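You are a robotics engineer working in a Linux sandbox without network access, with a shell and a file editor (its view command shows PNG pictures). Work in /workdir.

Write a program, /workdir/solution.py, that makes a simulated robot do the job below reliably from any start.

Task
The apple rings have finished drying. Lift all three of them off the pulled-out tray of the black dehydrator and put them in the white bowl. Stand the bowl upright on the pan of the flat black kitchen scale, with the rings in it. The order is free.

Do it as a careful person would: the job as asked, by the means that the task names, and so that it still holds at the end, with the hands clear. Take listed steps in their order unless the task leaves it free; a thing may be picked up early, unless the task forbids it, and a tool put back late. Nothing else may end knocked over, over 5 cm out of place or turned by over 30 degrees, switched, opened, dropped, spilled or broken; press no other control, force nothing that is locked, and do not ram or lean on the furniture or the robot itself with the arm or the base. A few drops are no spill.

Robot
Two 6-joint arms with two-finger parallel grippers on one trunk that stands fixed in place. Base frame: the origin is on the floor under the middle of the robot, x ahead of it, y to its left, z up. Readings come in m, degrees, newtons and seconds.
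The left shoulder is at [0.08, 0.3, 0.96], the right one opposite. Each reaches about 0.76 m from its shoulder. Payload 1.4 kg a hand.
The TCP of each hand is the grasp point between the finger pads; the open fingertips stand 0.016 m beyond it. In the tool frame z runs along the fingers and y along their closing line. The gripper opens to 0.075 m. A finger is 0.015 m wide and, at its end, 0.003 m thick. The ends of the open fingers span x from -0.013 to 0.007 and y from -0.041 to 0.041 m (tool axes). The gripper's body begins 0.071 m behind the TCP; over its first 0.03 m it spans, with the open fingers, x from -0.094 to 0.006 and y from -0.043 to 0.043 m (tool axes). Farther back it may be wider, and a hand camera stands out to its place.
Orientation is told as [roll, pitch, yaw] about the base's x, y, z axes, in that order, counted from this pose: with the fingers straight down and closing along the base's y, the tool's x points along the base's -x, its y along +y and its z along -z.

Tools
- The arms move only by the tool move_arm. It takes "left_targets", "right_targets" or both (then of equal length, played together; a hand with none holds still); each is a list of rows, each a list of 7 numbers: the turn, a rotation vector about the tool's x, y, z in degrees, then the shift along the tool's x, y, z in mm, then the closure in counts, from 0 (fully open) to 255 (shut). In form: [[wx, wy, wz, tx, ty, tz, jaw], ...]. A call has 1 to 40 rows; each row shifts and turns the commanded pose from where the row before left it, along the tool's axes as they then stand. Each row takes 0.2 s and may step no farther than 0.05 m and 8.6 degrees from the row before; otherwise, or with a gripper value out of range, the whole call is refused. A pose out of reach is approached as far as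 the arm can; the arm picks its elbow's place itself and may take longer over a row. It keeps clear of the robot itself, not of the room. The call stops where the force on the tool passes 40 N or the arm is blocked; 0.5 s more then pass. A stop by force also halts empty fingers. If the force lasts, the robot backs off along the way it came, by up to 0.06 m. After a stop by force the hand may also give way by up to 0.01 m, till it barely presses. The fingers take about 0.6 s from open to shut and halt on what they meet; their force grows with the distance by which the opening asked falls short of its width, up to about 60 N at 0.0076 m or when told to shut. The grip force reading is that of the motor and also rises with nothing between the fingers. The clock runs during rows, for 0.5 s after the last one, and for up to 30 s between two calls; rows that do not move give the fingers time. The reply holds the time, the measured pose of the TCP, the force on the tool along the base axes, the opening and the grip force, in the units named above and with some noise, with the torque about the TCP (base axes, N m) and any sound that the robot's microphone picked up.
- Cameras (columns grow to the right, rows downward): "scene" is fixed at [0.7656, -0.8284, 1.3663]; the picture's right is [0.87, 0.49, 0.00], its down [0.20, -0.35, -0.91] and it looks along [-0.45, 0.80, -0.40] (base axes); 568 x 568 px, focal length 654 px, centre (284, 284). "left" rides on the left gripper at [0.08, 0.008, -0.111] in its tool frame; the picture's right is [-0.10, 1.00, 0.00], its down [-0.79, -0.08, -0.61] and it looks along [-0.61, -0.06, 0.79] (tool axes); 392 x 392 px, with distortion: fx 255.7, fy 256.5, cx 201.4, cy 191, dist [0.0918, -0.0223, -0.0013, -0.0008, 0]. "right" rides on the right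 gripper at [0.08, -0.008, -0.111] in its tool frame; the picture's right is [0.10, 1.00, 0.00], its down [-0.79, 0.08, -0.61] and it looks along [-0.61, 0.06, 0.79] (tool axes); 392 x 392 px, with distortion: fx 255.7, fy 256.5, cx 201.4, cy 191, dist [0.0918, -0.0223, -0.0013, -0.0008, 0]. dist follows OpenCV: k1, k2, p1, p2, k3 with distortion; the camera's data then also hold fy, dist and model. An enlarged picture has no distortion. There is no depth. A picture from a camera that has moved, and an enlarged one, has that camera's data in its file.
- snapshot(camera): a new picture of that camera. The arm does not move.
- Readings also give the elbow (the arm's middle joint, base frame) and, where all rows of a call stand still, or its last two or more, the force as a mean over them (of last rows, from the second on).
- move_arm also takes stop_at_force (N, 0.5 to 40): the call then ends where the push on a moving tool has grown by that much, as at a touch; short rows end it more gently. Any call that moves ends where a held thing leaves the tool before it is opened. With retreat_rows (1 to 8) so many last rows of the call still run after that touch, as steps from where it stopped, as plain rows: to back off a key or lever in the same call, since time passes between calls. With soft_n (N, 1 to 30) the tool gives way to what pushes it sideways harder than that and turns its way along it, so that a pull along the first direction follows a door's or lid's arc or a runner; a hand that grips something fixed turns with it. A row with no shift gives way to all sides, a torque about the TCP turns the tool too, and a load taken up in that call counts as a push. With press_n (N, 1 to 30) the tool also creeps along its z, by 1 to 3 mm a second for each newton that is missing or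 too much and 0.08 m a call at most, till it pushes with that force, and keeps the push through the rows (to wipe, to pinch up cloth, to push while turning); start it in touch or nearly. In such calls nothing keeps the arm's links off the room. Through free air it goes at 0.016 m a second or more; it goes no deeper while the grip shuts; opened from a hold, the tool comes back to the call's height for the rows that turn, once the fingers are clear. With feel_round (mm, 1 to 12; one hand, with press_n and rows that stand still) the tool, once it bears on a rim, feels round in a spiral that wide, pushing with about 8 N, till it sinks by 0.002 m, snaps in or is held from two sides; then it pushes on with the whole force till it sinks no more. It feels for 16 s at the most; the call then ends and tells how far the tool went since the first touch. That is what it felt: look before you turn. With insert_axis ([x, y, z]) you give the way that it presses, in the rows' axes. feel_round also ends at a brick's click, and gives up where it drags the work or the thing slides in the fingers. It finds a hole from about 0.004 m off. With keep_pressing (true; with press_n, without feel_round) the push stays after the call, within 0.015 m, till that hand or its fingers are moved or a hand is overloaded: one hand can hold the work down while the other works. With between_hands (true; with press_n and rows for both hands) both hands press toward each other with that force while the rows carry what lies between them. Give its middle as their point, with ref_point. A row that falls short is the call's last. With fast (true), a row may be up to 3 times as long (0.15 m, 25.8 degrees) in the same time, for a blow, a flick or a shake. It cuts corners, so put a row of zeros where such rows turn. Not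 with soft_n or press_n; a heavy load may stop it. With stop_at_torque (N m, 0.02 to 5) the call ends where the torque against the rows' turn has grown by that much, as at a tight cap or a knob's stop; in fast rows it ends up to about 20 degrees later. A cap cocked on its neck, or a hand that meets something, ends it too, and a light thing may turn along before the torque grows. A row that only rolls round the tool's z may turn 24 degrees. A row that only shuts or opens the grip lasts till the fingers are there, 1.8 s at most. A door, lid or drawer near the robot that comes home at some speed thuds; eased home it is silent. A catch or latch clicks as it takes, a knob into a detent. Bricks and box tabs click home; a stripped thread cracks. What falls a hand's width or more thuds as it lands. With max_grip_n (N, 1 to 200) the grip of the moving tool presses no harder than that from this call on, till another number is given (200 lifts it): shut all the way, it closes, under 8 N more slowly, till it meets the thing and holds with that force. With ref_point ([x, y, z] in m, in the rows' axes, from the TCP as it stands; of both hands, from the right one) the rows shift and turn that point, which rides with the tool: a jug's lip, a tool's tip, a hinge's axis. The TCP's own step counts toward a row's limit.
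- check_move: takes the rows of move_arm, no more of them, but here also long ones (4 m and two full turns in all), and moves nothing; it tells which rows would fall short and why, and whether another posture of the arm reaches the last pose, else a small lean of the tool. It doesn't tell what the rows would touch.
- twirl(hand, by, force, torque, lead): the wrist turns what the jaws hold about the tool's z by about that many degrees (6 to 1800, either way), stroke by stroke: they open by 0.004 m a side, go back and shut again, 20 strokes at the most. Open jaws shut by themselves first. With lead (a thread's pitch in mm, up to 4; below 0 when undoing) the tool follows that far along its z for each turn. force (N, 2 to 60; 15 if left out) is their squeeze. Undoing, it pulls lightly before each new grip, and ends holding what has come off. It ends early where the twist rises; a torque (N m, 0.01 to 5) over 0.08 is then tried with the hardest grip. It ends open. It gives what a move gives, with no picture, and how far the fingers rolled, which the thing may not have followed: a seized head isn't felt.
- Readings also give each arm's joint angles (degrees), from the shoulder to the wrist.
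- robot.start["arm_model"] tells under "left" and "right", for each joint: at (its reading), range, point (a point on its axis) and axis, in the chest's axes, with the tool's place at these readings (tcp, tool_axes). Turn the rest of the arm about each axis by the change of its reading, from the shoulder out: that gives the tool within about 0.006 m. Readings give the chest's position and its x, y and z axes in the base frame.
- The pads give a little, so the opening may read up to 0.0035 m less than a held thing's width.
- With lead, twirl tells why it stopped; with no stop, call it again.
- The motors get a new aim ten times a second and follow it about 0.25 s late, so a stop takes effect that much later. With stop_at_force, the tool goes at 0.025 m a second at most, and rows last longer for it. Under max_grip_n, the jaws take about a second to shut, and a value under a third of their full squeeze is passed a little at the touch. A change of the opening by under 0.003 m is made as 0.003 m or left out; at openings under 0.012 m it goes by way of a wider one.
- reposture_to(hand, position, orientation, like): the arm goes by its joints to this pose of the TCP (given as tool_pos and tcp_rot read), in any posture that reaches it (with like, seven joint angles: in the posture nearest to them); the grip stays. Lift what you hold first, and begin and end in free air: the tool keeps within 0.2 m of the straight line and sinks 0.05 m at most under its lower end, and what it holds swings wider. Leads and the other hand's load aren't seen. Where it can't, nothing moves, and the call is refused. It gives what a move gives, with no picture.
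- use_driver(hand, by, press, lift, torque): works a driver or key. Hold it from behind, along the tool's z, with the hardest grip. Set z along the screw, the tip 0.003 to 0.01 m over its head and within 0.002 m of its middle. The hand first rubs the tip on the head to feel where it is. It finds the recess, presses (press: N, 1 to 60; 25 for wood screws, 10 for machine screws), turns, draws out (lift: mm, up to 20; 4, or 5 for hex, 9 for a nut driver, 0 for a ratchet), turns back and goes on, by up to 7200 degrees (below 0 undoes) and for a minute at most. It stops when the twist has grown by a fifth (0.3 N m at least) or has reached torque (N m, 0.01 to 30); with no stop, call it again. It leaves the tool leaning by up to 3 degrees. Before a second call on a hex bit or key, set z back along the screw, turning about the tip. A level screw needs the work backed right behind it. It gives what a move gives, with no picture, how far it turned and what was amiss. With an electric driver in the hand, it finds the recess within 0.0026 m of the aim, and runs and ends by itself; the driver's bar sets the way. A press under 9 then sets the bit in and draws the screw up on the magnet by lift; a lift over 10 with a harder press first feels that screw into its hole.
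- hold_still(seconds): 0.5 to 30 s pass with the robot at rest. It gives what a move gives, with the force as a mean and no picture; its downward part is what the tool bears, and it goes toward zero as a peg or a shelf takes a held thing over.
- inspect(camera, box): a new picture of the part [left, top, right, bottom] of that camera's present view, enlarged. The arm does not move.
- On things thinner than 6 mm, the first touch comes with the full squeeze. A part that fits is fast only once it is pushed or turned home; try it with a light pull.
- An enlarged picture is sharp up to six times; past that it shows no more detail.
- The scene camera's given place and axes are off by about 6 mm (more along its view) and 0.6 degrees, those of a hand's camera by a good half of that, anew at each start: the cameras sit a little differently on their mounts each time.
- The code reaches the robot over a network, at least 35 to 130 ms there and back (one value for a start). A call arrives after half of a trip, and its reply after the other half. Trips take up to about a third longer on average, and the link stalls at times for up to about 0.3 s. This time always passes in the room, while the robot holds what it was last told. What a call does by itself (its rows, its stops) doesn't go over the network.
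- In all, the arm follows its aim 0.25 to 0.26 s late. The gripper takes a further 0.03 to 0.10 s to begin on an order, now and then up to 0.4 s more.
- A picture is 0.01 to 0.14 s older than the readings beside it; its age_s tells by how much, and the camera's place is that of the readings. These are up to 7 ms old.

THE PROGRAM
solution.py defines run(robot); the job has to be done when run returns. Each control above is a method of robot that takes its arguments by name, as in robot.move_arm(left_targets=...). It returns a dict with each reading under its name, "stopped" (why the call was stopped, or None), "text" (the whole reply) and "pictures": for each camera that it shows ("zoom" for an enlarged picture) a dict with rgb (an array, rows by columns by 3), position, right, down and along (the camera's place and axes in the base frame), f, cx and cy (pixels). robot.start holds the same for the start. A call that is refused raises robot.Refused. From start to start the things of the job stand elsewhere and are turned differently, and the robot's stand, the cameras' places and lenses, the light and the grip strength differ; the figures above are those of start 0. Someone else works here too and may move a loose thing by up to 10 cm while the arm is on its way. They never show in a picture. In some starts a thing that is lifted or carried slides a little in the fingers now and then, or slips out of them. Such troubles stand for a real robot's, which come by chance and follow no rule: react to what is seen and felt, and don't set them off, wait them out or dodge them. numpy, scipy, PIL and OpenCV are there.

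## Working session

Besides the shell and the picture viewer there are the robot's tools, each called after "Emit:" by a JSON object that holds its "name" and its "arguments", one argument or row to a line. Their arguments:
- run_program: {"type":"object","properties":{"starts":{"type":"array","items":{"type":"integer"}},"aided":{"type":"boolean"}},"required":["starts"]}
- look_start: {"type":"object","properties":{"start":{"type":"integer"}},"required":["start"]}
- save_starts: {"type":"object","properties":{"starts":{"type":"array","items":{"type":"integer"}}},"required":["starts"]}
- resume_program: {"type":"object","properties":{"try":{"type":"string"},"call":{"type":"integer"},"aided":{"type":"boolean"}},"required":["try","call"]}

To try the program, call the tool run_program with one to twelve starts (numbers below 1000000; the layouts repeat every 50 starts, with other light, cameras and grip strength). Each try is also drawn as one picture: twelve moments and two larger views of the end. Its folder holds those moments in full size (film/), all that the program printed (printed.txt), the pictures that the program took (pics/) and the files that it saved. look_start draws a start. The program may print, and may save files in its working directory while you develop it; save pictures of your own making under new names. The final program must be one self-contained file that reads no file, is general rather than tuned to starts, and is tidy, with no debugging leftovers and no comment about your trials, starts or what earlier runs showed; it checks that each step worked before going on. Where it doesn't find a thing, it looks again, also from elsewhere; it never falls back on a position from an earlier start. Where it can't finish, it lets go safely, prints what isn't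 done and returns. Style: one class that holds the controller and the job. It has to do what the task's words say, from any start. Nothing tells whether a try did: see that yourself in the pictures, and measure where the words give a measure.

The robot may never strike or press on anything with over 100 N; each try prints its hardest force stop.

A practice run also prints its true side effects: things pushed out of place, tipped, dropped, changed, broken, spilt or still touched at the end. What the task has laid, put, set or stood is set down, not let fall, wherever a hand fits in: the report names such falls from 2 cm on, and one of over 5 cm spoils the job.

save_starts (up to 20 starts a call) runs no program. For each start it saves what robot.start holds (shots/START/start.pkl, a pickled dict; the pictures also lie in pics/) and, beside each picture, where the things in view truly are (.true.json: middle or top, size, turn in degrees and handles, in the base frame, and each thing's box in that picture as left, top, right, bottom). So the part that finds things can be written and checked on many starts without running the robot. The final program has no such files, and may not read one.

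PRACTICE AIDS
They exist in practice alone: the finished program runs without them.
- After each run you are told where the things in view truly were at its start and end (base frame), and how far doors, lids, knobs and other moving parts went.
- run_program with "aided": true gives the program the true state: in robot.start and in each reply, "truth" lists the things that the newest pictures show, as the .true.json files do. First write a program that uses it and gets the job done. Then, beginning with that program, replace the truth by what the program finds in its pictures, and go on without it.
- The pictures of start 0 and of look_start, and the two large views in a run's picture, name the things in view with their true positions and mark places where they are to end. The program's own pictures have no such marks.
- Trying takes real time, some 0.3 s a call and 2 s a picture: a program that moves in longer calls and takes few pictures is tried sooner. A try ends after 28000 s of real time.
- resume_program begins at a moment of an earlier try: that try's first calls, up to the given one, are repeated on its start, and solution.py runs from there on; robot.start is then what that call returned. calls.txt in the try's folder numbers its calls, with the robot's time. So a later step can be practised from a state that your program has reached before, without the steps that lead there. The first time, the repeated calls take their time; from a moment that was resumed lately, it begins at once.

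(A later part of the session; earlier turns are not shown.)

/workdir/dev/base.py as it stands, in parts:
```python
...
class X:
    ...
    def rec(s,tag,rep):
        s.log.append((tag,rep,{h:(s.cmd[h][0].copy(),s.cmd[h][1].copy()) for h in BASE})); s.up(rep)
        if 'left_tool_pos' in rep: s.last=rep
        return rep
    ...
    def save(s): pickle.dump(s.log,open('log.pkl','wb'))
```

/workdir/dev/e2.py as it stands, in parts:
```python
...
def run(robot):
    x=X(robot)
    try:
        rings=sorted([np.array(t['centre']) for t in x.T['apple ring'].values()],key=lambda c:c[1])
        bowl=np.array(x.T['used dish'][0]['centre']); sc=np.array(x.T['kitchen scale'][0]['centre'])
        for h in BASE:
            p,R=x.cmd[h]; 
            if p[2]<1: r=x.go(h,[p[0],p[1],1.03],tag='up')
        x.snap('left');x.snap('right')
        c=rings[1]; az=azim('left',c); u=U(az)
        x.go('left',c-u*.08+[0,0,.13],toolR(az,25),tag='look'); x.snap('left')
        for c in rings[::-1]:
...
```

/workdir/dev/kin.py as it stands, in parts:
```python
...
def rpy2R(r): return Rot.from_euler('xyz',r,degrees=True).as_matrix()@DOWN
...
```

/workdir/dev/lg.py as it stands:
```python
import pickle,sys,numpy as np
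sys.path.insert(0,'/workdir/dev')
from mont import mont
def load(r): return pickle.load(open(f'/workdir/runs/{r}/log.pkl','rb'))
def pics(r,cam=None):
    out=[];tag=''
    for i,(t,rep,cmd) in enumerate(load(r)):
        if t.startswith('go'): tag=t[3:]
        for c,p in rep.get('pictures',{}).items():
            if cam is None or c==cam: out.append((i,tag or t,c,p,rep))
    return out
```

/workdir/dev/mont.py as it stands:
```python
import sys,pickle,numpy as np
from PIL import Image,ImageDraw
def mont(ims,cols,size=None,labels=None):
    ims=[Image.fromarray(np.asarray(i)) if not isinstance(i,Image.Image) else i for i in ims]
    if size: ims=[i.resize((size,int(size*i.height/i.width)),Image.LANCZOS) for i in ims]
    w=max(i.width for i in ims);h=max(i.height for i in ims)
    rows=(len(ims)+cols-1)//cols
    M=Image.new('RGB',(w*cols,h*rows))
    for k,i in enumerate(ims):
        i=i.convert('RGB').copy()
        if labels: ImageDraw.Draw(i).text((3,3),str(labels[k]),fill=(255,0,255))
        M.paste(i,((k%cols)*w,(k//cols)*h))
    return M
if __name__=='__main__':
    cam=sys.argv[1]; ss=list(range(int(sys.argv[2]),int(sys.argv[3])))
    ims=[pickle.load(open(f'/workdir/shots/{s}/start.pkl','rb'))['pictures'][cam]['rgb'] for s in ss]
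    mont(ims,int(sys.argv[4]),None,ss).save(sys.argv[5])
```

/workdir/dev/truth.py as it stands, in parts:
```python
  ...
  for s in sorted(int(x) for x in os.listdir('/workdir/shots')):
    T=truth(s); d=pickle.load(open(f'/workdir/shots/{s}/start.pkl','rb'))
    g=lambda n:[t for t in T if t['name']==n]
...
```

View /workdir/dev/a.png

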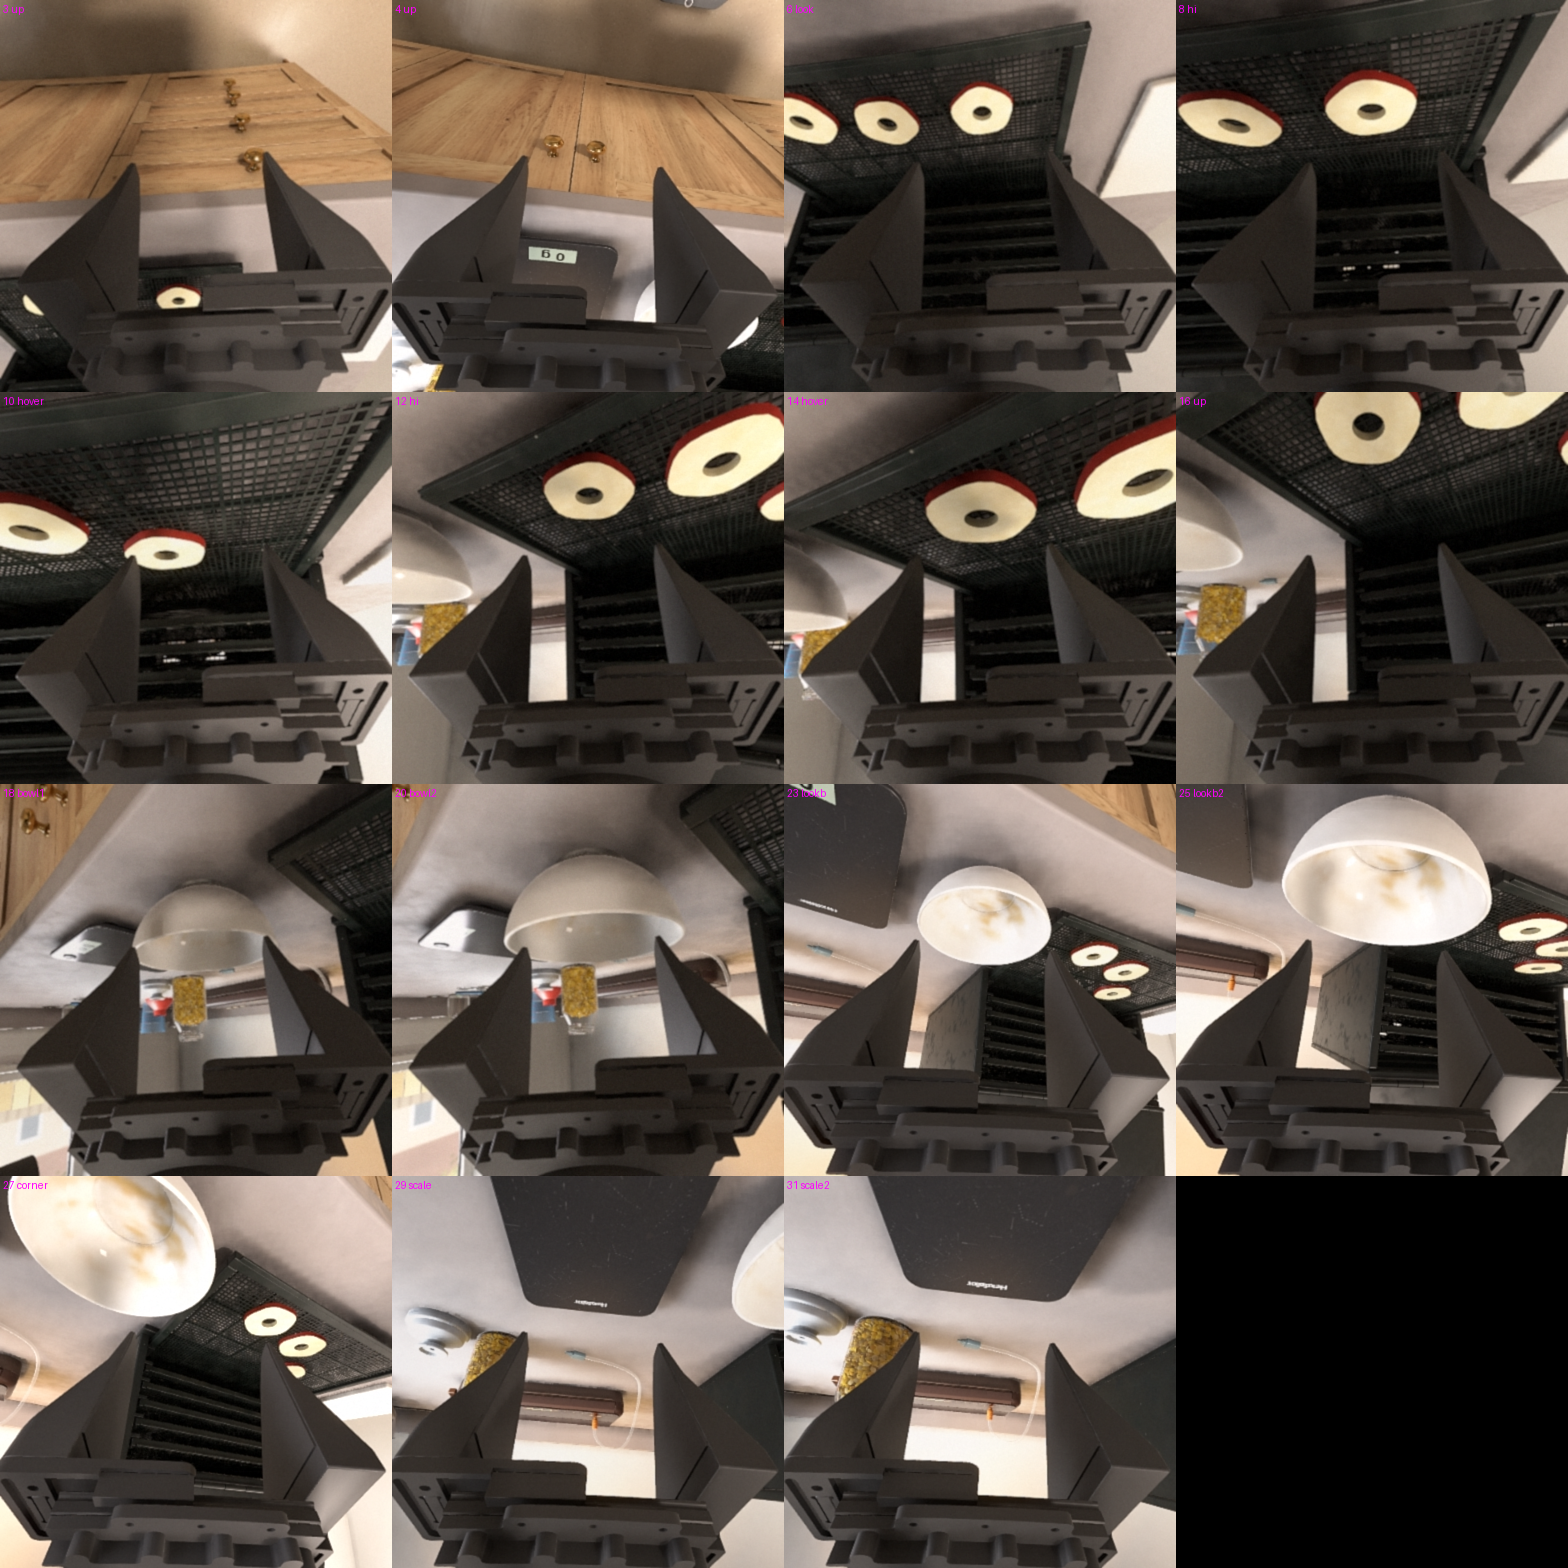

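```bash
cd /workdir; cat > dev/cam.py <<'E'
import numpy as np,cv2
from scipy.spatial.transform import Rotation as Rot
np.set_printoptions(precision=3,suppress=True,linewidth=170)
class Cam:
    def __init__(s,p):
        s.rgb=p['rgb'];s.t=np.array(p['position'],float)
        R=np.array([p['right'],p['down'],p['along']],float).T; u,_,v=np.linalg.svd(R); s.R=u@v
        s.K=np.array([[p['f'],0,p['cx']],[0,p.get('fy',p['f']),p['cy']],[0,0,1.]]); s.d=np.array(p.get('dist',np.zeros(5)),float)
    def rays(s,px):
        n=cv2.undistortPoints(np.asarray(px,float).reshape(-1,1,2),s.K,s.d).reshape(-1,2)
        return np.c_[n,np.ones(len(n))]
    def proj(s,P,R=None,t=None):
        R=s.R if R is None else R; t=s.t if t is None else t
        Q=(np.asarray(P,float).reshape(-1,3)-t)@R
        return cv2.projectPoints(Q,np.zeros(3),np.zeros(3),s.K,s.d)[0].reshape(-1,2)
    def plane(s,px,z,R=None,t=None):
        R=s.R if R is None else R; t=s.t if t is None else t
        d=s.rays(px)@R.T; return t+d*((z-t[2])/d[:,2])[:,None]
E
cat > dev/ringfit0.py <<'E'
import sys; sys.path.insert(0,'/workdir/dev')
from lg import *; from cam import *
from scipy import ndimage as ni
from scipy.optimize import least_squares
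def blobs(rgb):
    f=rgb.astype(float); m=((f[...,1]>120)&(f[...,0]-f[...,2]>12)&(f[...,1]>.8*f[...,0])).astype(np.uint8)
    m=((f[...,1]>125)).astype(np.uint8)
    cs,h=cv2.findContours(m,cv2.RETR_CCOMP,cv2.CHAIN_APPROX_NONE); out=[]
    for i,c in enumerate(cs):
        if h[0][i][3]<0 and h[0][i][2]>=0 and 500<cv2.contourArea(c)<9000:
            c=c[:,0]
            if c.min()<2 or c.max()>389: continue
            if cv2.contourArea(c)/cv2.contourArea(cv2.convexHull(c))<.975: continue
            out.append(c)
    return out
def sub(rgb,c):
    g=ni.gaussian_filter(rgb[...,1].astype(float),.5); c=ni.gaussian_filter1d(c.astype(float),2,axis=0,mode='wrap')
    t=np.roll(c,-2,0)-np.roll(c,2,0); n=np.c_[t[:,1],-t[:,0]]; n/=np.linalg.norm(n,axis=1)[:,None]
    if ((c-c.mean(0))*n).sum()<0:n=-n
    s=np.linspace(-3,3,25); P=c[:,None]+n[:,None]*s[None,:,None]
    v=ni.map_coordinates(g,[P[...,1],P[...,0]],order=1); d=np.maximum(-np.diff(v,axis=1),0)**2; sm=(s[1:]+s[:-1])/2
    return c+n*((d*sm).sum(1)/d.sum(1))[:,None]
D=[]
for r in ['004_start0','004_start3','004_start10','004_start13','004_start19','004_start12']:
    for i,tag,c,p,rep in pics(r,'left'):
        if i==0: continue
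        T=[np.array(t['centre']) for t in rep['truth'] if t['name']=='apple ring' and t['yaw']==-90]
        C=Cam(p); obs=[]
        for b in blobs(p['rgb']):
            e=sub(p['rgb'],b); w=C.plane(e,.934).mean(0)
            if not T: continue
            k=np.argmin([np.linalg.norm(t[:2]-w[:2]) for t in T])
            if np.linalg.norm(T[k][:2]-w[:2])<.04: obs.append((T[k],C.rays(e[::2])))
        if obs: D.append((r,i,tag,C,obs,rep))
K=[2,3,4,5,6,7,10]
def rad(a,ph): return a[0]+sum(a[1+2*j]*np.cos(k*ph)+a[2+2*j]*np.sin(k*ph) for j,k in enumerate(K))
N=np.array([-np.sin(np.radians(1.1)),0,np.cos(np.radians(1.1))])
def loc(x,C,T,ry):
    R=Rot.from_rotvec(x[:3]).as_matrix()@C.R;t=C.t+x[3:]
    d=ry@R.T; o=np.r_[T[:2],0.9345+(T[0]%.05-.04)*.019]; P=t+d*(((o-t)@N)/(d@N))[:,None]-o
    return np.hypot(P[:,0],P[:,1]),np.arctan2(P[:,1],P[:,0])
def res(x,C,obs,a):
    out=[]
    for T,ry in obs: r,ph=loc(x,C,T,ry); out.append((r-rad(a,ph))*1000)
    return np.concatenate(out+[x[:3]*1,x[3:]*1])
a=np.r_[.032,np.zeros(2*len(K))]; X=[np.zeros(6) for d in D]
for it in range(25):
    rs=[];phs=[]
    for j,(r,i,tag,C,obs,rep) in enumerate(D):
        if len(obs)<2 and it<24: continue
        X[j]=least_squares(res,X[j],args=(C,obs,a),loss='soft_l1',f_scale=.5).x
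        if len(obs)>=2:
          for T,ry in obs: q=loc(X[j],C,T,ry); rs.append(q[0]);phs.append(q[1])
    rs=np.concatenate(rs);phs=np.concatenate(phs)
    A=np.c_[np.ones(len(rs)),np.array([f(k*phs) for k in K for f in (np.cos,np.sin)]).T]; a=np.linalg.lstsq(A,rs,rcond=None)[0]
print('shape',a[0]*1000,dict(zip(K,(a[1:]*1000).reshape(-1,2).round(2).tolist())),'rms',np.std(A@a-rs)*1000)
for j,(r,i,tag,C,obs,rep) in enumerate(D):
    x=X[j]; tcp=np.array(rep['left_tool_pos']); Rc=Rot.from_rotvec(x[:3]).as_matrix()
    dt=C.t+x[3:]+Rc@(tcp-C.t)-tcp
    az=np.arctan2(tcp[1]-.3,tcp[0]-.06); Z=Rot.from_euler('z',-az).as_matrix()
    print(r[4:],i,tag.ljust(6),len(obs),'rot(rad,tan,z)',np.degrees(Z@x[:3]).round(1),'tcp err',(Z@dt*1000).round(1),'rms %.2f'%np.std(res(x,C,obs,a)))
E
python3 dev/ringfit0.py
```

```text
shape 31.227045367646994 {2: [-0.78, -0.39], 3: [-0.01, 0.05], 4: [0.04, 0.0], 5: [0.07, 0.0], 6: [-0.01, -0.01], 7: [-0.03, -0.05], 10: [0.02, -0.01]} rms 1.1250378114967379Traceback (most recent call last):
  File "/workdir/dev/ringfit0.py", line 58, in <module>
    x=X[j]; tcp=np.array(rep['left_tool_pos']); Rc=Rot.from_rotvec(x[:3]).as_matrix()
                         ~~~^^^^^^^^^^^^^^^^^
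KeyError: 'left_tool_pos'
```

```bash
cd /workdir; python3 - <<'E'
import re
s=open('dev/lg.py').read()
s=s.replace("out=[];tag=''","out=[];tag='';last={}").replace("        for c,p in","        last={**last,**rep}\n        for c,p in").replace("c,p,rep))","c,p,last))")
open('dev/lg.py','w').write(s)
s=open('dev/ringfit0.py').read()
s=s[:s.index("K=[2,3")]+'''
for r,i,tag,C,obs,rep in D:
    if tag in('hi','up','look') and r[-2:] in ('t0','12','19'):
        for T,ry in obs:
            d=ry@C.R.T;P=C.t+d*((.9345-C.t[2])/d[:,2])[:,None]; 
            c=cv2.moments(P[:,:2].astype(np.float32)*1000); c=np.array([c['m10'],c['m01']])/c['m00']; Q=P[:,:2]*1000-c
            rr=np.hypot(*Q.T);ph=np.arctan2(Q[:,1],Q[:,0]); K=range(1,11)
            A=np.c_[np.ones(len(rr)),np.array([f(k*ph) for k in K for f in (np.cos,np.sin)]).T]; a=np.linalg.lstsq(A,rr,rcond=None)[0]
            z=a[1::2]+1j*a[2::2]
            print(r[4:],tag,T[:2],'err',(c-T[:2]*1000).round(0),'r %.1f'%a[0],np.abs(z).round(1),'ph5 %.0f'%np.degrees(np.angle(z[4])))
'''
open('dev/ringfit1.py','w').write(s)
E
python3 dev/ringfit1.py
```

```text
start0 look [0.49  0.145] err [ 3. -4.] r 32.8 [0.  1.2 0.1 0.  1.  0.  0.1 0.  0.  0. ] ph5 -6
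start0 look [0.49 0.25] err [ 5. -5.] r 33.0 [0.  1.  0.1 0.1 1.  0.  0.1 0.  0.  0.1] ph5 -175
start0 hi [0.49  0.145] err [ 4. -6.] r 33.2 [0.  1.8 0.1 0.1 1.  0.1 0.1 0.  0.  0. ] ph5 -12
start0 hi [0.49 0.25] err [ 7. -6.] r 33.6 [0.  1.3 0.1 0.  1.  0.  0.1 0.  0.  0. ] ph5 -180
start0 hi [0.475 0.06 ] err [ 5. -8.] r 33.8 [0.  1.7 0.1 0.1 1.  0.  0.1 0.  0.  0. ] ph5 10
start19 look [0.59  0.145] err [-15.   5.] r 30.7 [0.  0.4 0.  0.  0.9 0.  0.  0.  0.  0. ] ph5 -13
start19 look [0.59 0.25] err [-10.   1.] r 31.0 [0.  0.3 0.  0.  0.9 0.  0.1 0.  0.  0. ] ph5 175
start19 hi [0.59 0.25] err [-7.  3.] r 30.4 [0.  0.1 0.1 0.1 1.  0.  0.1 0.  0.  0. ] ph5 170
start19 hi [0.575 0.06 ] err [-6.  8.] r 30.2 [0.  0.6 0.  0.1 0.9 0.  0.1 0.  0.  0. ] ph5 1
start12 look [0.54  0.145] err [10. -6.] r 34.1 [0.  1.7 0.1 0.  1.  0.  0.1 0.  0.  0. ] ph5 1
start12 look [0.54 0.25] err [ 8. -3.] r 33.6 [0.  1.4 0.1 0.1 1.  0.  0.1 0.  0.  0. ] ph5 -167
start12 hi [0.54  0.145] err [ 17. -11.] r 36.4 [0.  2.8 0.1 0.  1.1 0.  0.2 0.  0.1 0. ] ph5 1
start12 hi [0.54 0.25] err [12. -4.] r 35.1 [0.  2.  0.1 0.1 1.1 0.  0.1 0.  0.  0. ] ph5 -169
start12 hi [0.525 0.06 ] err [ 10. -10.] r 35.0 [0.  2.  0.1 0.1 1.  0.1 0.1 0.  0.  0. ] ph5 22
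```

```bash
cd /workdir; python3 - <<'E'
s=open('dev/ringfit0.py').read()
s=s[:s.index("K=[2,3")]+'''
N=np.array([-np.sin(np.radians(1.1)),0,np.cos(np.radians(1.1))])
def loc(x,C,T,ry):
    R=Rot.from_rotvec(x[:3]).as_matrix()@C.R;t=C.t+x[3:]
    d=ry@R.T; o=np.r_[T[:2],0.9344+((T[0]-.001)%.05-.039)*.019]; P=t+d*(((o-t)@N)/(d@N))[:,None]-o
    return np.hypot(P[:,0],P[:,1]),np.arctan2(P[:,1],P[:,0])
def res(x,C,obs,r0):
    out=[]
    for T,ry in obs:
        r,ph=loc(x[:6],C,T,ry); A=np.c_[np.cos(5*ph),np.sin(5*ph)]; e=r-(x[6] if r0 is None else r0); e=e-A@np.linalg.lstsq(A,e,rcond=None)[0]; out.append(e*1000)
    return np.concatenate(out+[x[:3]*1,x[3:6]*1])
for j,(r,i,tag,C,obs,rep) in enumerate(D):
    x=least_squares(res,np.r_[np.zeros(6),.032],args=(C,obs,None if len(obs)>1 else .032),loss='soft_l1',f_scale=.5,x_scale=.01).x
    tcp=np.array(rep['left_tool_pos']); Rc=Rot.from_rotvec(x[:3]).as_matrix()
    dt=C.t+x[3:6]+Rc@(tcp-C.t)-tcp
    az=np.arctan2(tcp[1]-.3,tcp[0]-.06); Z=Rot.from_euler('z',-az).as_matrix()
    print(r[4:],i,tag.ljust(6),len(obs),'rot(rad,tan,z)',np.degrees(Z@x[:3]).round(1),'tcp err',(Z@dt*1000).round(1),'r0 %.2f rms %.2f'%(x[6]*1000,np.std(res(x,C,obs,x[6]))))
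'''
open('dev/ringfit2.py','w').write(s)
E
python3 dev/ringfit2.py
```

```text
start0 1 snap left 1 rot(rad,tan,z) [1.2 1.8 0. ] tcp err [1.4 2.1 7.7] r0 32.00 rms 0.10
start0 4 look   2 rot(rad,tan,z) [0.1 2.1 1.5] tcp err [-1.8  1.5  4.4] r0 32.11 rms 0.31
start0 6 hi     2 rot(rad,tan,z) [-0.2  1.9  1.1] tcp err [-3.8  4.3  0.5] r0 32.01 rms 0.30
start0 8 hover  1 rot(rad,tan,z) [0.5 2.  0.1] tcp err [-3.8  4.1 -0.8] r0 32.00 rms 0.18
start0 10 hi     1 rot(rad,tan,z) [-0.6  2.7  0.1] tcp err [-3.7  5.2  0.5] r0 32.00 rms 0.10
start0 12 hover  1 rot(rad,tan,z) [-0.5  2.7  0.1] tcp err [-4.8  4.6 -0.6] r0 32.00 rms 0.12
start3 3 up     2 rot(rad,tan,z) [-0.4  1.6 -2.2] tcp err [-0.2  0.1 11.7] r0 31.53 rms 3.47
start3 6 look   3 rot(rad,tan,z) [ 0.9  0.6 -1.3] tcp err [ 5.6 -2.   0.3] r0 32.02 rms 0.36
start3 12 hi     2 rot(rad,tan,z) [ 1.4  0.8 -1.2] tcp err [ 3.3 -0.4 -0.4] r0 31.77 rms 0.30
start3 14 hover  1 rot(rad,tan,z) [2.3 0.3 0.1] tcp err [ 2.3 -0.9 -0.3] r0 32.00 rms 0.22
start3 16 hi     1 rot(rad,tan,z) [1.4 1.1 0. ] tcp err [ 1.7 -1.4  0.6] r0 32.00 rms 0.13
start3 18 hover  1 rot(rad,tan,z) [1.4 1.1 0. ] tcp err [ 1.  -0.2  0.1] r0 32.00 rms 0.11
start10 6 look   2 rot(rad,tan,z) [0.7 1.6 3.3] tcp err [-3.5 -0.7  8.9] r0 32.20 rms 0.28
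start10 8 hi     2 rot(rad,tan,z) [-0.2  1.5  2.9] tcp err [-6.   1.   3.8] r0 32.09 rms 0.33
start10 12 hi     1 rot(rad,tan,z) [-0.2  2.6  0.1] tcp err [-5.   3.5  3.7] r0 32.00 rms 0.10
start10 14 hover  1 rot(rad,tan,z) [-0.2  2.2  0.1] tcp err [-6.   2.4  1.9] r0 32.00 rms 0.11
start13 6 look   2 rot(rad,tan,z) [-0.5 -3.9  1.2] tcp err [-2.5  1.6 10. ] r0 32.09 rms 0.33
start13 8 hi     1 rot(rad,tan,z) [-0.1 -4.2  0.1] tcp err [-6.   6.3 10.5] r0 32.00 rms 0.15
start13 10 hover  1 rot(rad,tan,z) [-0.3 -4.   0.1] tcp err [-6.7  5.8 10.7] r0 32.00 rms 0.16
start13 12 hi     1 rot(rad,tan,z) [-0.8 -2.9  0. ] tcp err [-6.5  0.8 13. ] r0 32.00 rms 0.13
start13 14 hover  1 rot(rad,tan,z) [-0.9 -3.1 -0. ] tcp err [-7.4  2.  11.7] r0 32.00 rms 0.14
start19 6 look   2 rot(rad,tan,z) [ 0.2 -0.7  3.3] tcp err [-0.2 -4.8  7.7] r0 32.07 rms 0.29
start19 8 hi     1 rot(rad,tan,z) [ 0.2 -1.   0. ] tcp err [-1.6 -1.8  4.8] r0 32.00 rms 0.14
start19 10 hover  1 rot(rad,tan,z) [ 0.1 -1.   0. ] tcp err [-2.5 -2.1  4.8] r0 32.00 rms 0.15
start19 12 hi     1 rot(rad,tan,z) [-0.6  0.1  0. ] tcp err [-1.5 -3.8  7.3] r0 32.00 rms 0.12
start19 14 hover  1 rot(rad,tan,z) [-0.6 -0.3 -0. ] tcp err [-2.6 -5.7  5.1] r0 32.00 rms 0.11
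start12 6 look   2 rot(rad,tan,z) [1.7 2.6 0.6] tcp err [-2.3 -2.4  4.4] r0 32.39 rms 0.31
start12 8 hi     2 rot(rad,tan,z) [1.5 2.3 0.7] tcp err [-4.9 -0.2 -1.4] r0 32.32 rms 0.33
start12 10 hover  1 rot(rad,tan,z) [2.2 2.3 0. ] tcp err [-3.4  0.1 -2.6] r0 32.00 rms 0.11
start12 12 hi     1 rot(rad,tan,z) [1.4 3.2 0.1] tcp err [-3.5  2.  -1.5] r0 32.00 rms 0.11
start12 14 hover  1 rot(rad,tan,z) [1.3 2.9 0.1] tcp err [-4.8  2.4 -2.8] r0 32.00 rms 0.11
```

```bash
cd /workdir; python3 - <<'E'
import sys; sys.path.insert(0,'dev')
from lg import *; from cam import *
from PIL import Image
from kin import rpy2R
ims=[];lab=[]
for s in (0,1,3,9,13,22):
    d=pickle.load(open(f'shots/{s}/start.pkl','rb'))
    for h in ('left','right'):
        C=Cam(d['pictures'][h]); R=rpy2R(d[h+'_tcp_rot']); p=np.array(d[h+'_tool_pos'])
        im=cv2.resize(C.rgb[130:230,100:310],None,fx=4,fy=4,interpolation=cv2.INTER_CUBIC)
        for y in (-.0375,.0375):
            for x,z in ((.007,.016),(-.013,.016),(0,.016),(0,0)):
                q=C.proj(p+R@[x,y,z])[0]; q=(q-[100,130]+.5)*4-.5
                cv2.circle(im,(int(q[0]),int(q[1])),2,(0,255,0) if z else (255,0,0),-1)
        ims.append(im);lab.append(f'{s} {h}')
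        print(s,h,(R.T@(C.t-p)*1000).round(1),(R.T@C.R[:,2]).round(3),C.K[0,0],C.K[:2,2],C.d[:2])
mont(ims,2,None,lab).resize((1260,1800)).save('dev/a.png')
E
```

```text
0 left [  79.8    7.7 -110.7] [-0.609 -0.06   0.791] 255.7 [201.4 191. ] [ 0.092 -0.022]
0 right [  80.9   -7.2 -111.8] [-0.609  0.06   0.791] 255.7 [201.4 191. ] [ 0.092 -0.022]
1 left [  80.3    7.5 -110.4] [-0.608 -0.06   0.791] 255.7 [201.4 191. ] [ 0.092 -0.022]
1 right [  79.9   -6.8 -112. ] [-0.609  0.059  0.791] 255.7 [201.4 191. ] [ 0.092 -0.022]
3 left [  80.3    7.4 -110.5] [-0.608 -0.06   0.792] 255.7 [201.4 191. ] [ 0.092 -0.022]
3 right [  80.    -7.4 -112.1] [-0.609  0.059  0.791] 255.7 [201.4 191. ] [ 0.092 -0.022]
9 left [  79.8    7.8 -110.6] [-0.609 -0.06   0.791] 255.7 [201.4 191. ] [ 0.092 -0.022]
9 right [  80.9   -7.2 -111.9] [-0.609  0.06   0.791] 255.7 [201.4 191. ] [ 0.092 -0.022]
13 left [  81.1    7.8 -110.3] [-0.608 -0.061  0.792] 255.7 [201.4 191. ] [ 0.092 -0.022]
13 right [  79.8   -8.3 -111.8] [-0.608  0.058  0.792] 255.7 [201.4 191. ] [ 0.092 -0.022]
22 left [  80.2    7.1 -110.7] [-0.609 -0.059  0.791] 255.7 [201.4 191. ] [ 0.092 -0.022]
22 right [  79.4   -7.4 -112.2] [-0.61   0.061  0.79 ] 255.7 [201.4 191. ] [ 0.092 -0.022]
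```

View /workdir/dev/a.png

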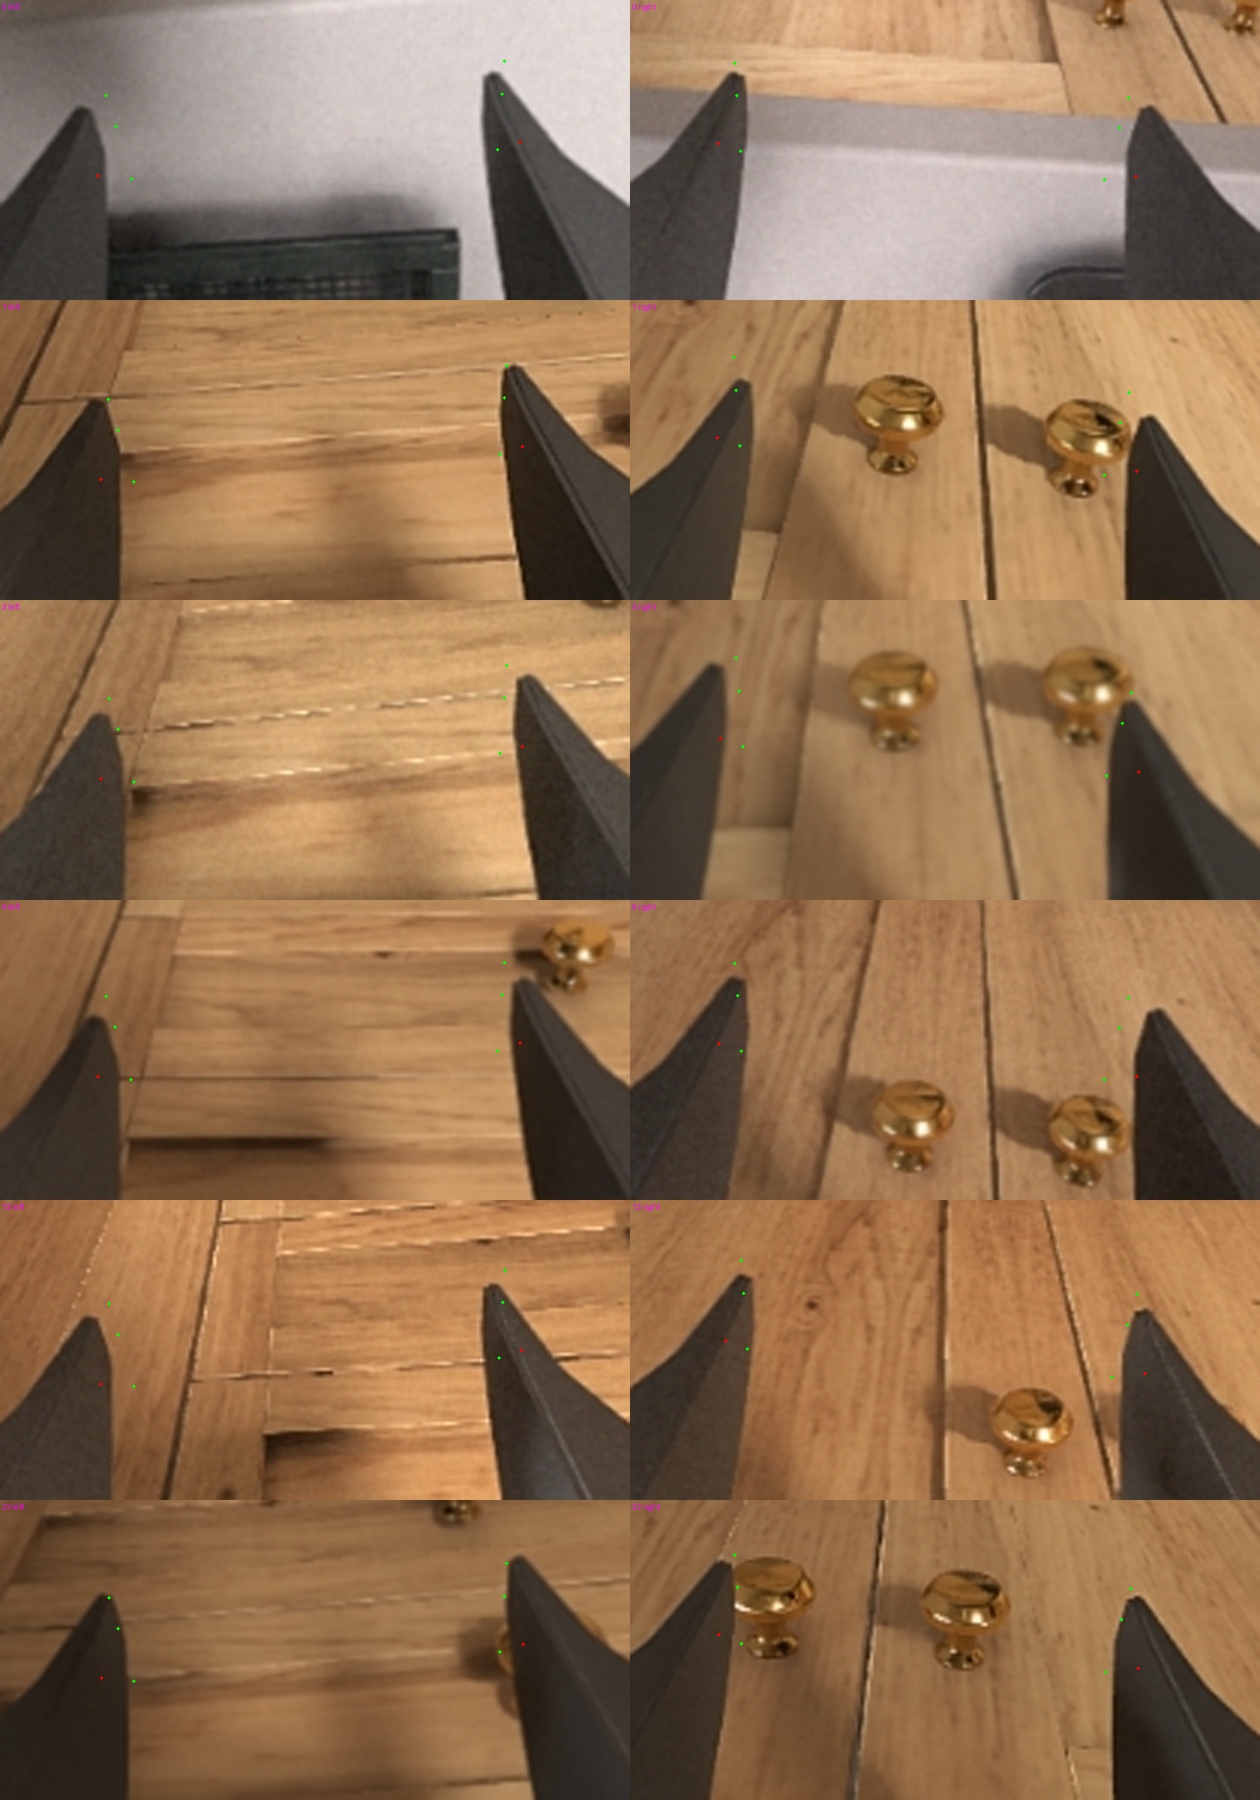

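```bash
cd /workdir; cat > dev/tipfit.py <<'E'
import sys; sys.path.insert(0,'/workdir/dev')
from lg import *; from cam import *
from kin import rpy2R
from scipy import ndimage as ni
from scipy.optimize import least_squares
# outline of one finger (y>0) in the tool frame, outer edge -> tip -> inner edge
def outline(v):
    P=np.array([[.006,v[0],-.012],[.005,v[1],.004],[.004,v[2],v[3]],[v[4],.0375,.016],[-.010,v[5],.009],[-.030,v[6],-.015]])
    t=np.concatenate([i+np.linspace(.12,.88,n) for i,n in enumerate((8,7,2,5,9))])
    f=lambda t:np.array([np.interp(t,range(6),P[:,k]) for k in range(3)]).T
    A,B=f(t),f(t+.05)
    return np.r_[A,A*[1,-1,1]],np.r_[B,B*[1,-1,1]],np.r_[np.ones(len(t)),-np.ones(len(t))]
D=[]
for s in range(40):
    d=pickle.load(open(f'/workdir/shots/{s}/start.pkl','rb'))
    for h in ('left','right'):
        C=Cam(d['pictures'][h]); R=rpy2R(d[h+'_tcp_rot']); p=np.array(d[h+'_tool_pos'])
        C.t0=R.T@(C.t-p); C.R=R.T@C.R; C.t=np.array([.08,.0076 if h=='left' else -.0076,-.111])
        C.g=ni.gaussian_filter(C.rgb[...,0].astype(float),.6); D.append((s,h,C))
def edges(C,v,dt,rng):
    A,B,sg=outline(v); a=C.proj(A,t=C.t+dt);b=C.proj(B,t=C.t+dt); t=b-a; n=np.c_[-t[:,1],t[:,0]]/np.linalg.norm(t,axis=1)[:,None]*sg[:,None]
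    s=np.arange(-rng,rng+.1,.25); P=a[:,None]+n[:,None]*s[None,:,None]
    g=np.gradient(ni.map_coordinates(C.g,[P[...,1],P[...,0]],order=1),axis=1); g=ni.gaussian_filter1d(g,2,axis=1)
    return a+n*s[g.argmax(1)][:,None],n
v=np.array([.049,.0435,.0405,.016,.003,.0375,.0375]); X=np.zeros((len(D),3))
for it,rng in enumerate((9,6,4,3,2,2,2,2)):
    E=[]
    for j,(s,h,C) in enumerate(D):
        e,n=edges(C,v,X[j],rng); A=outline(v)[0]
        X[j]=least_squares(lambda x:((C.proj(A,t=C.t+x)-e)*n).sum(1),X[j],loss='soft_l1',f_scale=.5,x_scale=.001).x; E.append((e,n))
    X-=X.mean(0)
    f=lambda v:np.concatenate([((C.proj(outline(v)[0],t=C.t+X[j])-E[j][0])*E[j][1]).sum(1) for j,(s,h,C) in enumerate(D)])
    v=least_squares(f,v,loss='soft_l1',f_scale=.5,x_scale=.001).x
    print((v*1000).round(2),np.median(abs(f(v))),X.std(0)*1000)
print('left mean',X[::2].mean(0)*1000,'right mean',X[1::2].mean(0)*1000, 'max',abs(X).max(0)*1000)
print('given offsets',np.mean([C.t0 for s,h,C in D[::2]],0)*1000,np.mean([C.t0 for s,h,C in D[1::2]],0)*1000)
print([np.corrcoef(X[k::2,i],[C.t0[i] for s,h,C in D[k::2]])[0,1].round(2) for k in (0,1) for i in range(3)])
print('axes',np.mean([C.R for s,h,C in D[::2]],0).T.round(4).tolist(),np.mean([C.R for s,h,C in D[1::2]],0).T.round(4).tolist())
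print(np.median(abs(f(v)).reshape(len(D),-1),1).round(2))
print({s:(X[2*s]*1000).round(1).tolist() for s in (0,3,10,13,19,12)})
print(set((C.K[0,0],C.K[0,2]) for s,h,C in D))
E
python3 dev/tipfit.py
```

```text
[44.72 42.75 41.08 17.9   2.26 37.03 37.86] 0.5525882428336806 [2.716 1.846 3.42 ]
[44.94 42.93 41.03 19.55  2.26 37.03 37.91] 0.3732753923456271 [2.973 1.931 3.598]
[44.94 42.94 40.97 19.65  2.17 37.03 37.95] 0.35255876088567367 [2.994 1.941 3.64 ]
[44.93 42.95 40.95 19.72  2.02 37.03 37.97] 0.4228991230033221 [3.001 1.943 3.638]
[44.93 42.95 40.94 19.76  1.86 37.04 38.  ] 0.41515084346979697 [3.007 1.946 3.657]
[44.93 42.95 40.92 19.82  1.65 37.05 38.  ] 0.4388335425639918 [3.006 1.947 3.661]
[44.93 42.95 40.9  19.88  1.43 37.06 38.01] 0.4442566927362023 [3.007 1.947 3.667]
[44.92 42.96 40.88 19.96  1.19 37.07 38.  ] 0.4484551696610929 [3.01  1.947 3.662]
left mean [-0.26   0.307  0.091] right mean [ 0.26  -0.307 -0.091] max [6.294 5.277 9.033]
given offsets [  80.437    7.735 -110.494] [  80.287   -7.796 -111.994]
[np.float64(0.13), np.float64(-0.05), np.float64(0.02), np.float64(-0.13), np.float64(-0.23), np.float64(-0.39)]
axes [[-0.0972, 0.9953, -0.0], [-0.7872, -0.0769, -0.6119], [-0.609, -0.0595, 0.7909]] [[0.0977, 0.9952, -0.0], [-0.7871, 0.0773, -0.612], [-0.6091, 0.0599, 0.7909]]
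[0.46 0.26 0.48 0.27 0.45 0.25 0.27 0.27 0.47 0.46 0.49 0.27 0.5  0.34 0.47 0.27 0.27 0.27 0.48 0.28 0.32 0.28 0.45 0.45 0.37 0.27 0.46 0.27 0.5  0.48 0.5  0.27 0.48
 0.26 0.48 0.49 0.48 0.41 0.47 0.28 0.29 0.27 0.47 0.27 0.29 0.26 0.48 0.46 0.48 0.47 0.49 0.31 0.5  0.25 0.29 0.25 0.48 0.26 0.44 0.47 0.5  0.29 0.47 0.28 0.27 0.47
 0.49 0.27 0.35 0.29 0.36 0.26 0.34 0.26 0.46 0.33 0.5  0.26 0.26 0.28]
{0: [0.4, 3.7, 0.4], 3: [-1.1, -1.5, 4.7], 10: [1.7, 2.0, -4.3], 13: [3.5, 3.7, -1.8], 19: [0.4, -0.5, 1.3], 12: [3.3, -1.5, -1.6]}
{(np.float64(255.7), np.float64(201.4))}
```

```bash
cd /workdir; cat >> dev/tipfit.py <<'E'
ims=[]
for j in (0,1,2,3):
    s,h,C=D[j]; im=cv2.resize(C.rgb[145:215,105:305],None,fx=7,fy=7,interpolation=cv2.INTER_CUBIC)
    e,n=edges(C,v,X[j],2)
    for q,col in [(q,(0,255,0)) for q in C.proj(outline(v)[0],t=C.t+X[j])]+[(q,(255,0,0)) for q in e]:
        q=(q-[105,145]+.5)*7-.5; cv2.circle(im,(int(q[0]),int(q[1])),2,col,-1)
    ims.append(np.c_[im[:,:350].transpose(2,0,1),im[:,-400:].transpose(2,0,1)].transpose(1,2,0))
mont(ims,2).save('/workdir/dev/a.png')
E
python3 dev/tipfit.py >/dev/null
```

```text
(no output)
```

View /workdir/dev/a.png

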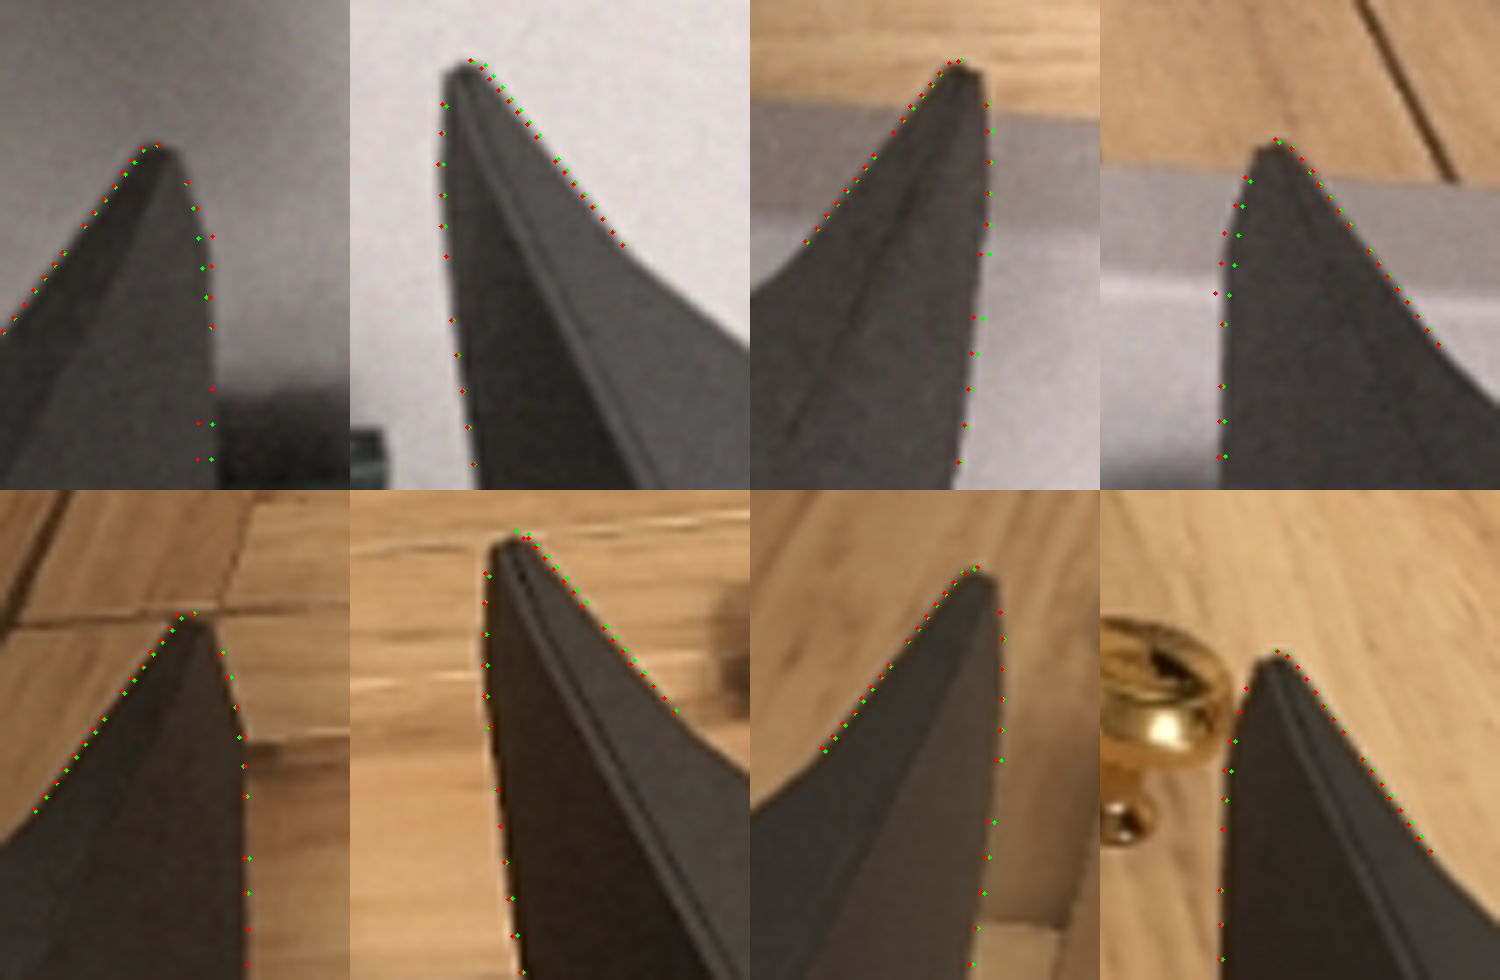

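```bash
cd /workdir; python3 - <<'E'
s=open('dev/tipfit.py').read()
a=s.index("    P=np.array([[.006");b=s.index("    f=lambda t:")
s=s[:a]+'''    P=np.array([[.006,v[0],-.008],[.005,v[1],.0145],[v[2],.0398,.016],[v[2],.0375,.016],[v[3],v[6],.010],[v[4],v[6],-.001]])
    t=np.concatenate([i+np.linspace(a,b,n) for i,(a,b,n) in enumerate(((.05,.92,14),(.5,.5,1),(.3,.6,3),(.3,.9,5),(.15,.9,6)))])
'''+s[b:]
s=s.replace("v=np.array([.049,.0435,.0405,.016,.003,.0375,.0375])","v=np.array([.0445,.0412,.004,-.012,-.02,0,.0375]);v0=v.copy()")
s=s.replace("v=least_squares(f,v,","v=least_squares(lambda v:np.r_[f(v),(v-v0)*300],v,")
open('dev/tipfit.py','w').write(s)
E
python3 dev/tipfit.py
cat > dev/jt.py <<'E'
import sys; sys.path.insert(0,'/workdir/dev')
from lg import *; from kin import *
np.set_printoptions(precision=1,suppress=True,linewidth=170)
for r in sys.argv[1:]:
    L=load(r); st=L[0][1]; A=Arm(st,'left'); qp=np.array(st['left_joint angles']); pp=np.array(st['left_tool_pos'])
    for tag,rep,cmd in L[1:]:
        if not tag.startswith('go') or np.allclose(cmd['left'][0],pp): continue
        pp=cmd['left'][0]
        q=np.array(rep['left_joint angles']); qc,e=A.ik(*cmd['left'],q)
        print(tag.ljust(10),'dq',(qc-qp)[A.idx],'err',(q-qc)[A.idx],'fk',(A.fk(q)[0]-rep['left_tool_pos'])*1000); qp=q
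E
python3 dev/jt.py 004_start19
```

```text
[ 44.16  41.01   4.5  -10.35 -18.38   0.    37.35] 0.3885861444143347 [2.881 1.857 3.62 ]
[ 44.16  41.07   5.18  -8.99 -17.1    0.    37.1 ] 0.3156503039558366 [2.948 1.947 3.648]
[ 44.16  41.08   5.24  -7.81 -16.08   0.    36.9 ] 0.28561617140702666 [2.943 1.935 3.658]
[ 44.16  41.08   5.25  -7.01 -15.4    0.    36.76] 0.27674629080623386 [2.94  1.931 3.67 ]
[ 44.15  41.08   5.27  -6.46 -14.91   0.    36.66] 0.27457307007021015 [2.94  1.928 3.731]
[ 44.15  41.08   5.28  -6.02 -14.6    0.    36.58] 0.27157686458798613 [2.939 1.922 3.819]
[ 44.15  41.08   5.3   -5.74 -14.25   0.    36.52] 0.2699136749328134 [2.94  1.918 3.928]
[ 44.15  41.08   5.3   -5.54 -14.15   0.    36.49] 0.2659096145175537 [2.941 1.918 3.932]
left mean [-0.164  0.188 -0.107] right mean [ 0.164 -0.188  0.107] max [ 6.179  5.332 14.286]
given offsets [  80.437    7.735 -110.494] [  80.287   -7.796 -111.994]
[np.float64(0.11), np.float64(-0.02), np.float64(-0.04), np.float64(-0.13), np.float64(-0.23), np.float64(-0.4)]
axes [[-0.0972, 0.9953, -0.0], [-0.7872, -0.0769, -0.6119], [-0.609, -0.0595, 0.7909]] [[0.0977, 0.9952, -0.0], [-0.7871, 0.0773, -0.612], [-0.6091, 0.0599, 0.7909]]
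[0.36 0.26 0.47 0.27 0.31 0.24 0.27 0.24 0.47 0.22 0.48 0.24 0.27 0.29 0.26 0.24 0.27 0.25 0.28 0.26 0.27 0.26 0.5  0.25 0.29 0.24 0.49 0.25 0.49 0.29 0.63 0.2  0.46
 0.23 0.37 0.26 0.26 0.26 0.43 0.23 0.26 0.24 0.49 0.26 0.28 0.23 0.28 0.24 0.26 0.25 0.5  0.25 0.47 0.24 0.28 0.25 0.38 0.23 0.37 0.23 0.27 0.25 0.5  0.26 0.26 0.25
 0.49 0.24 0.25 0.28 0.36 0.25 0.26 0.25 0.46 0.25 0.52 0.24 0.26 0.24]
{0: [0.6, 3.5, -0.2], 3: [-1.1, -1.5, 4.5], 10: [1.6, 1.9, -4.0], 13: [3.4, 3.6, -1.5], 19: [0.4, -0.6, 1.4], 12: [3.2, -1.5, -1.5]}
{(np.float64(255.7), np.float64(201.4))}
go up      dq [ -0.   -3.3 -30.1  33.4   0.   -0. ] err [ 0.3 -0.2  0.8 -0.3 -0.   0.1] fk [-0.3 -0.2 -0.1]
go look    dq [  4.8  29.6 -47.5  -7.7   0.5   0.2] err [ 0.  -1.   0.9  0.1  0.1  0.3] fk [ 0.1 -0.1  0.1]
go hi      dq [ -0.   -6.6  30.  -36.4  -0.1  -0.3] err [ 0.   1.7 -1.5  1.   0.1  0.2] fk [ 0.1 -0.4 -0.3]
go hover   dq [-0.   5.6 -2.8 -4.  -0.1 -0.2] err [-0.1 -0.5  0.3  0.9  0.1  0.2] fk [-0.2 -0.1 -0.3]
go hi      dq [ 19.7   3.1 -11.3   7.6  -0.1  -0.2] err [-0.1 -1.5  2.1 -1.3 -0.   0.1] fk [ 0.   0.1 -0. ]
go hover   dq [ 0.1  9.8 -9.3  0.1  0.  -0.1] err [ 0.  -1.4  2.  -0.3 -0.   0.1] fk [-0.1 -0.1 -0.1]
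go up      dq [ -0.   13.2 -38.3  24.    0.   -0.1] err [-0.3 -2.9  6.1 -3.1  0.1  0.1] fk [ 0.1  0.1 -0.1]
go bowl1   dq [ 15.1 -22.2  38.2 -19.3  -0.1  -0.1] err [-0.   0.6  2.7 -1.2 -0.1  0.1] fk [-0.2 -0.1  0.4]
go bowl2   dq [  0.   12.  -17.8   1.7   0.1  -0.1] err [ 0.1 -1.8  4.2 -2.5 -0.   0.1] fk [ 0.1  0.  -0.4]
go home    dq [-39.9 -49.5  48.1  25.5   0.   -0.1] err [ 0.3  0.1  1.7 -1.9  0.5  0.4] fk [0.3 0.1 0.1]
```

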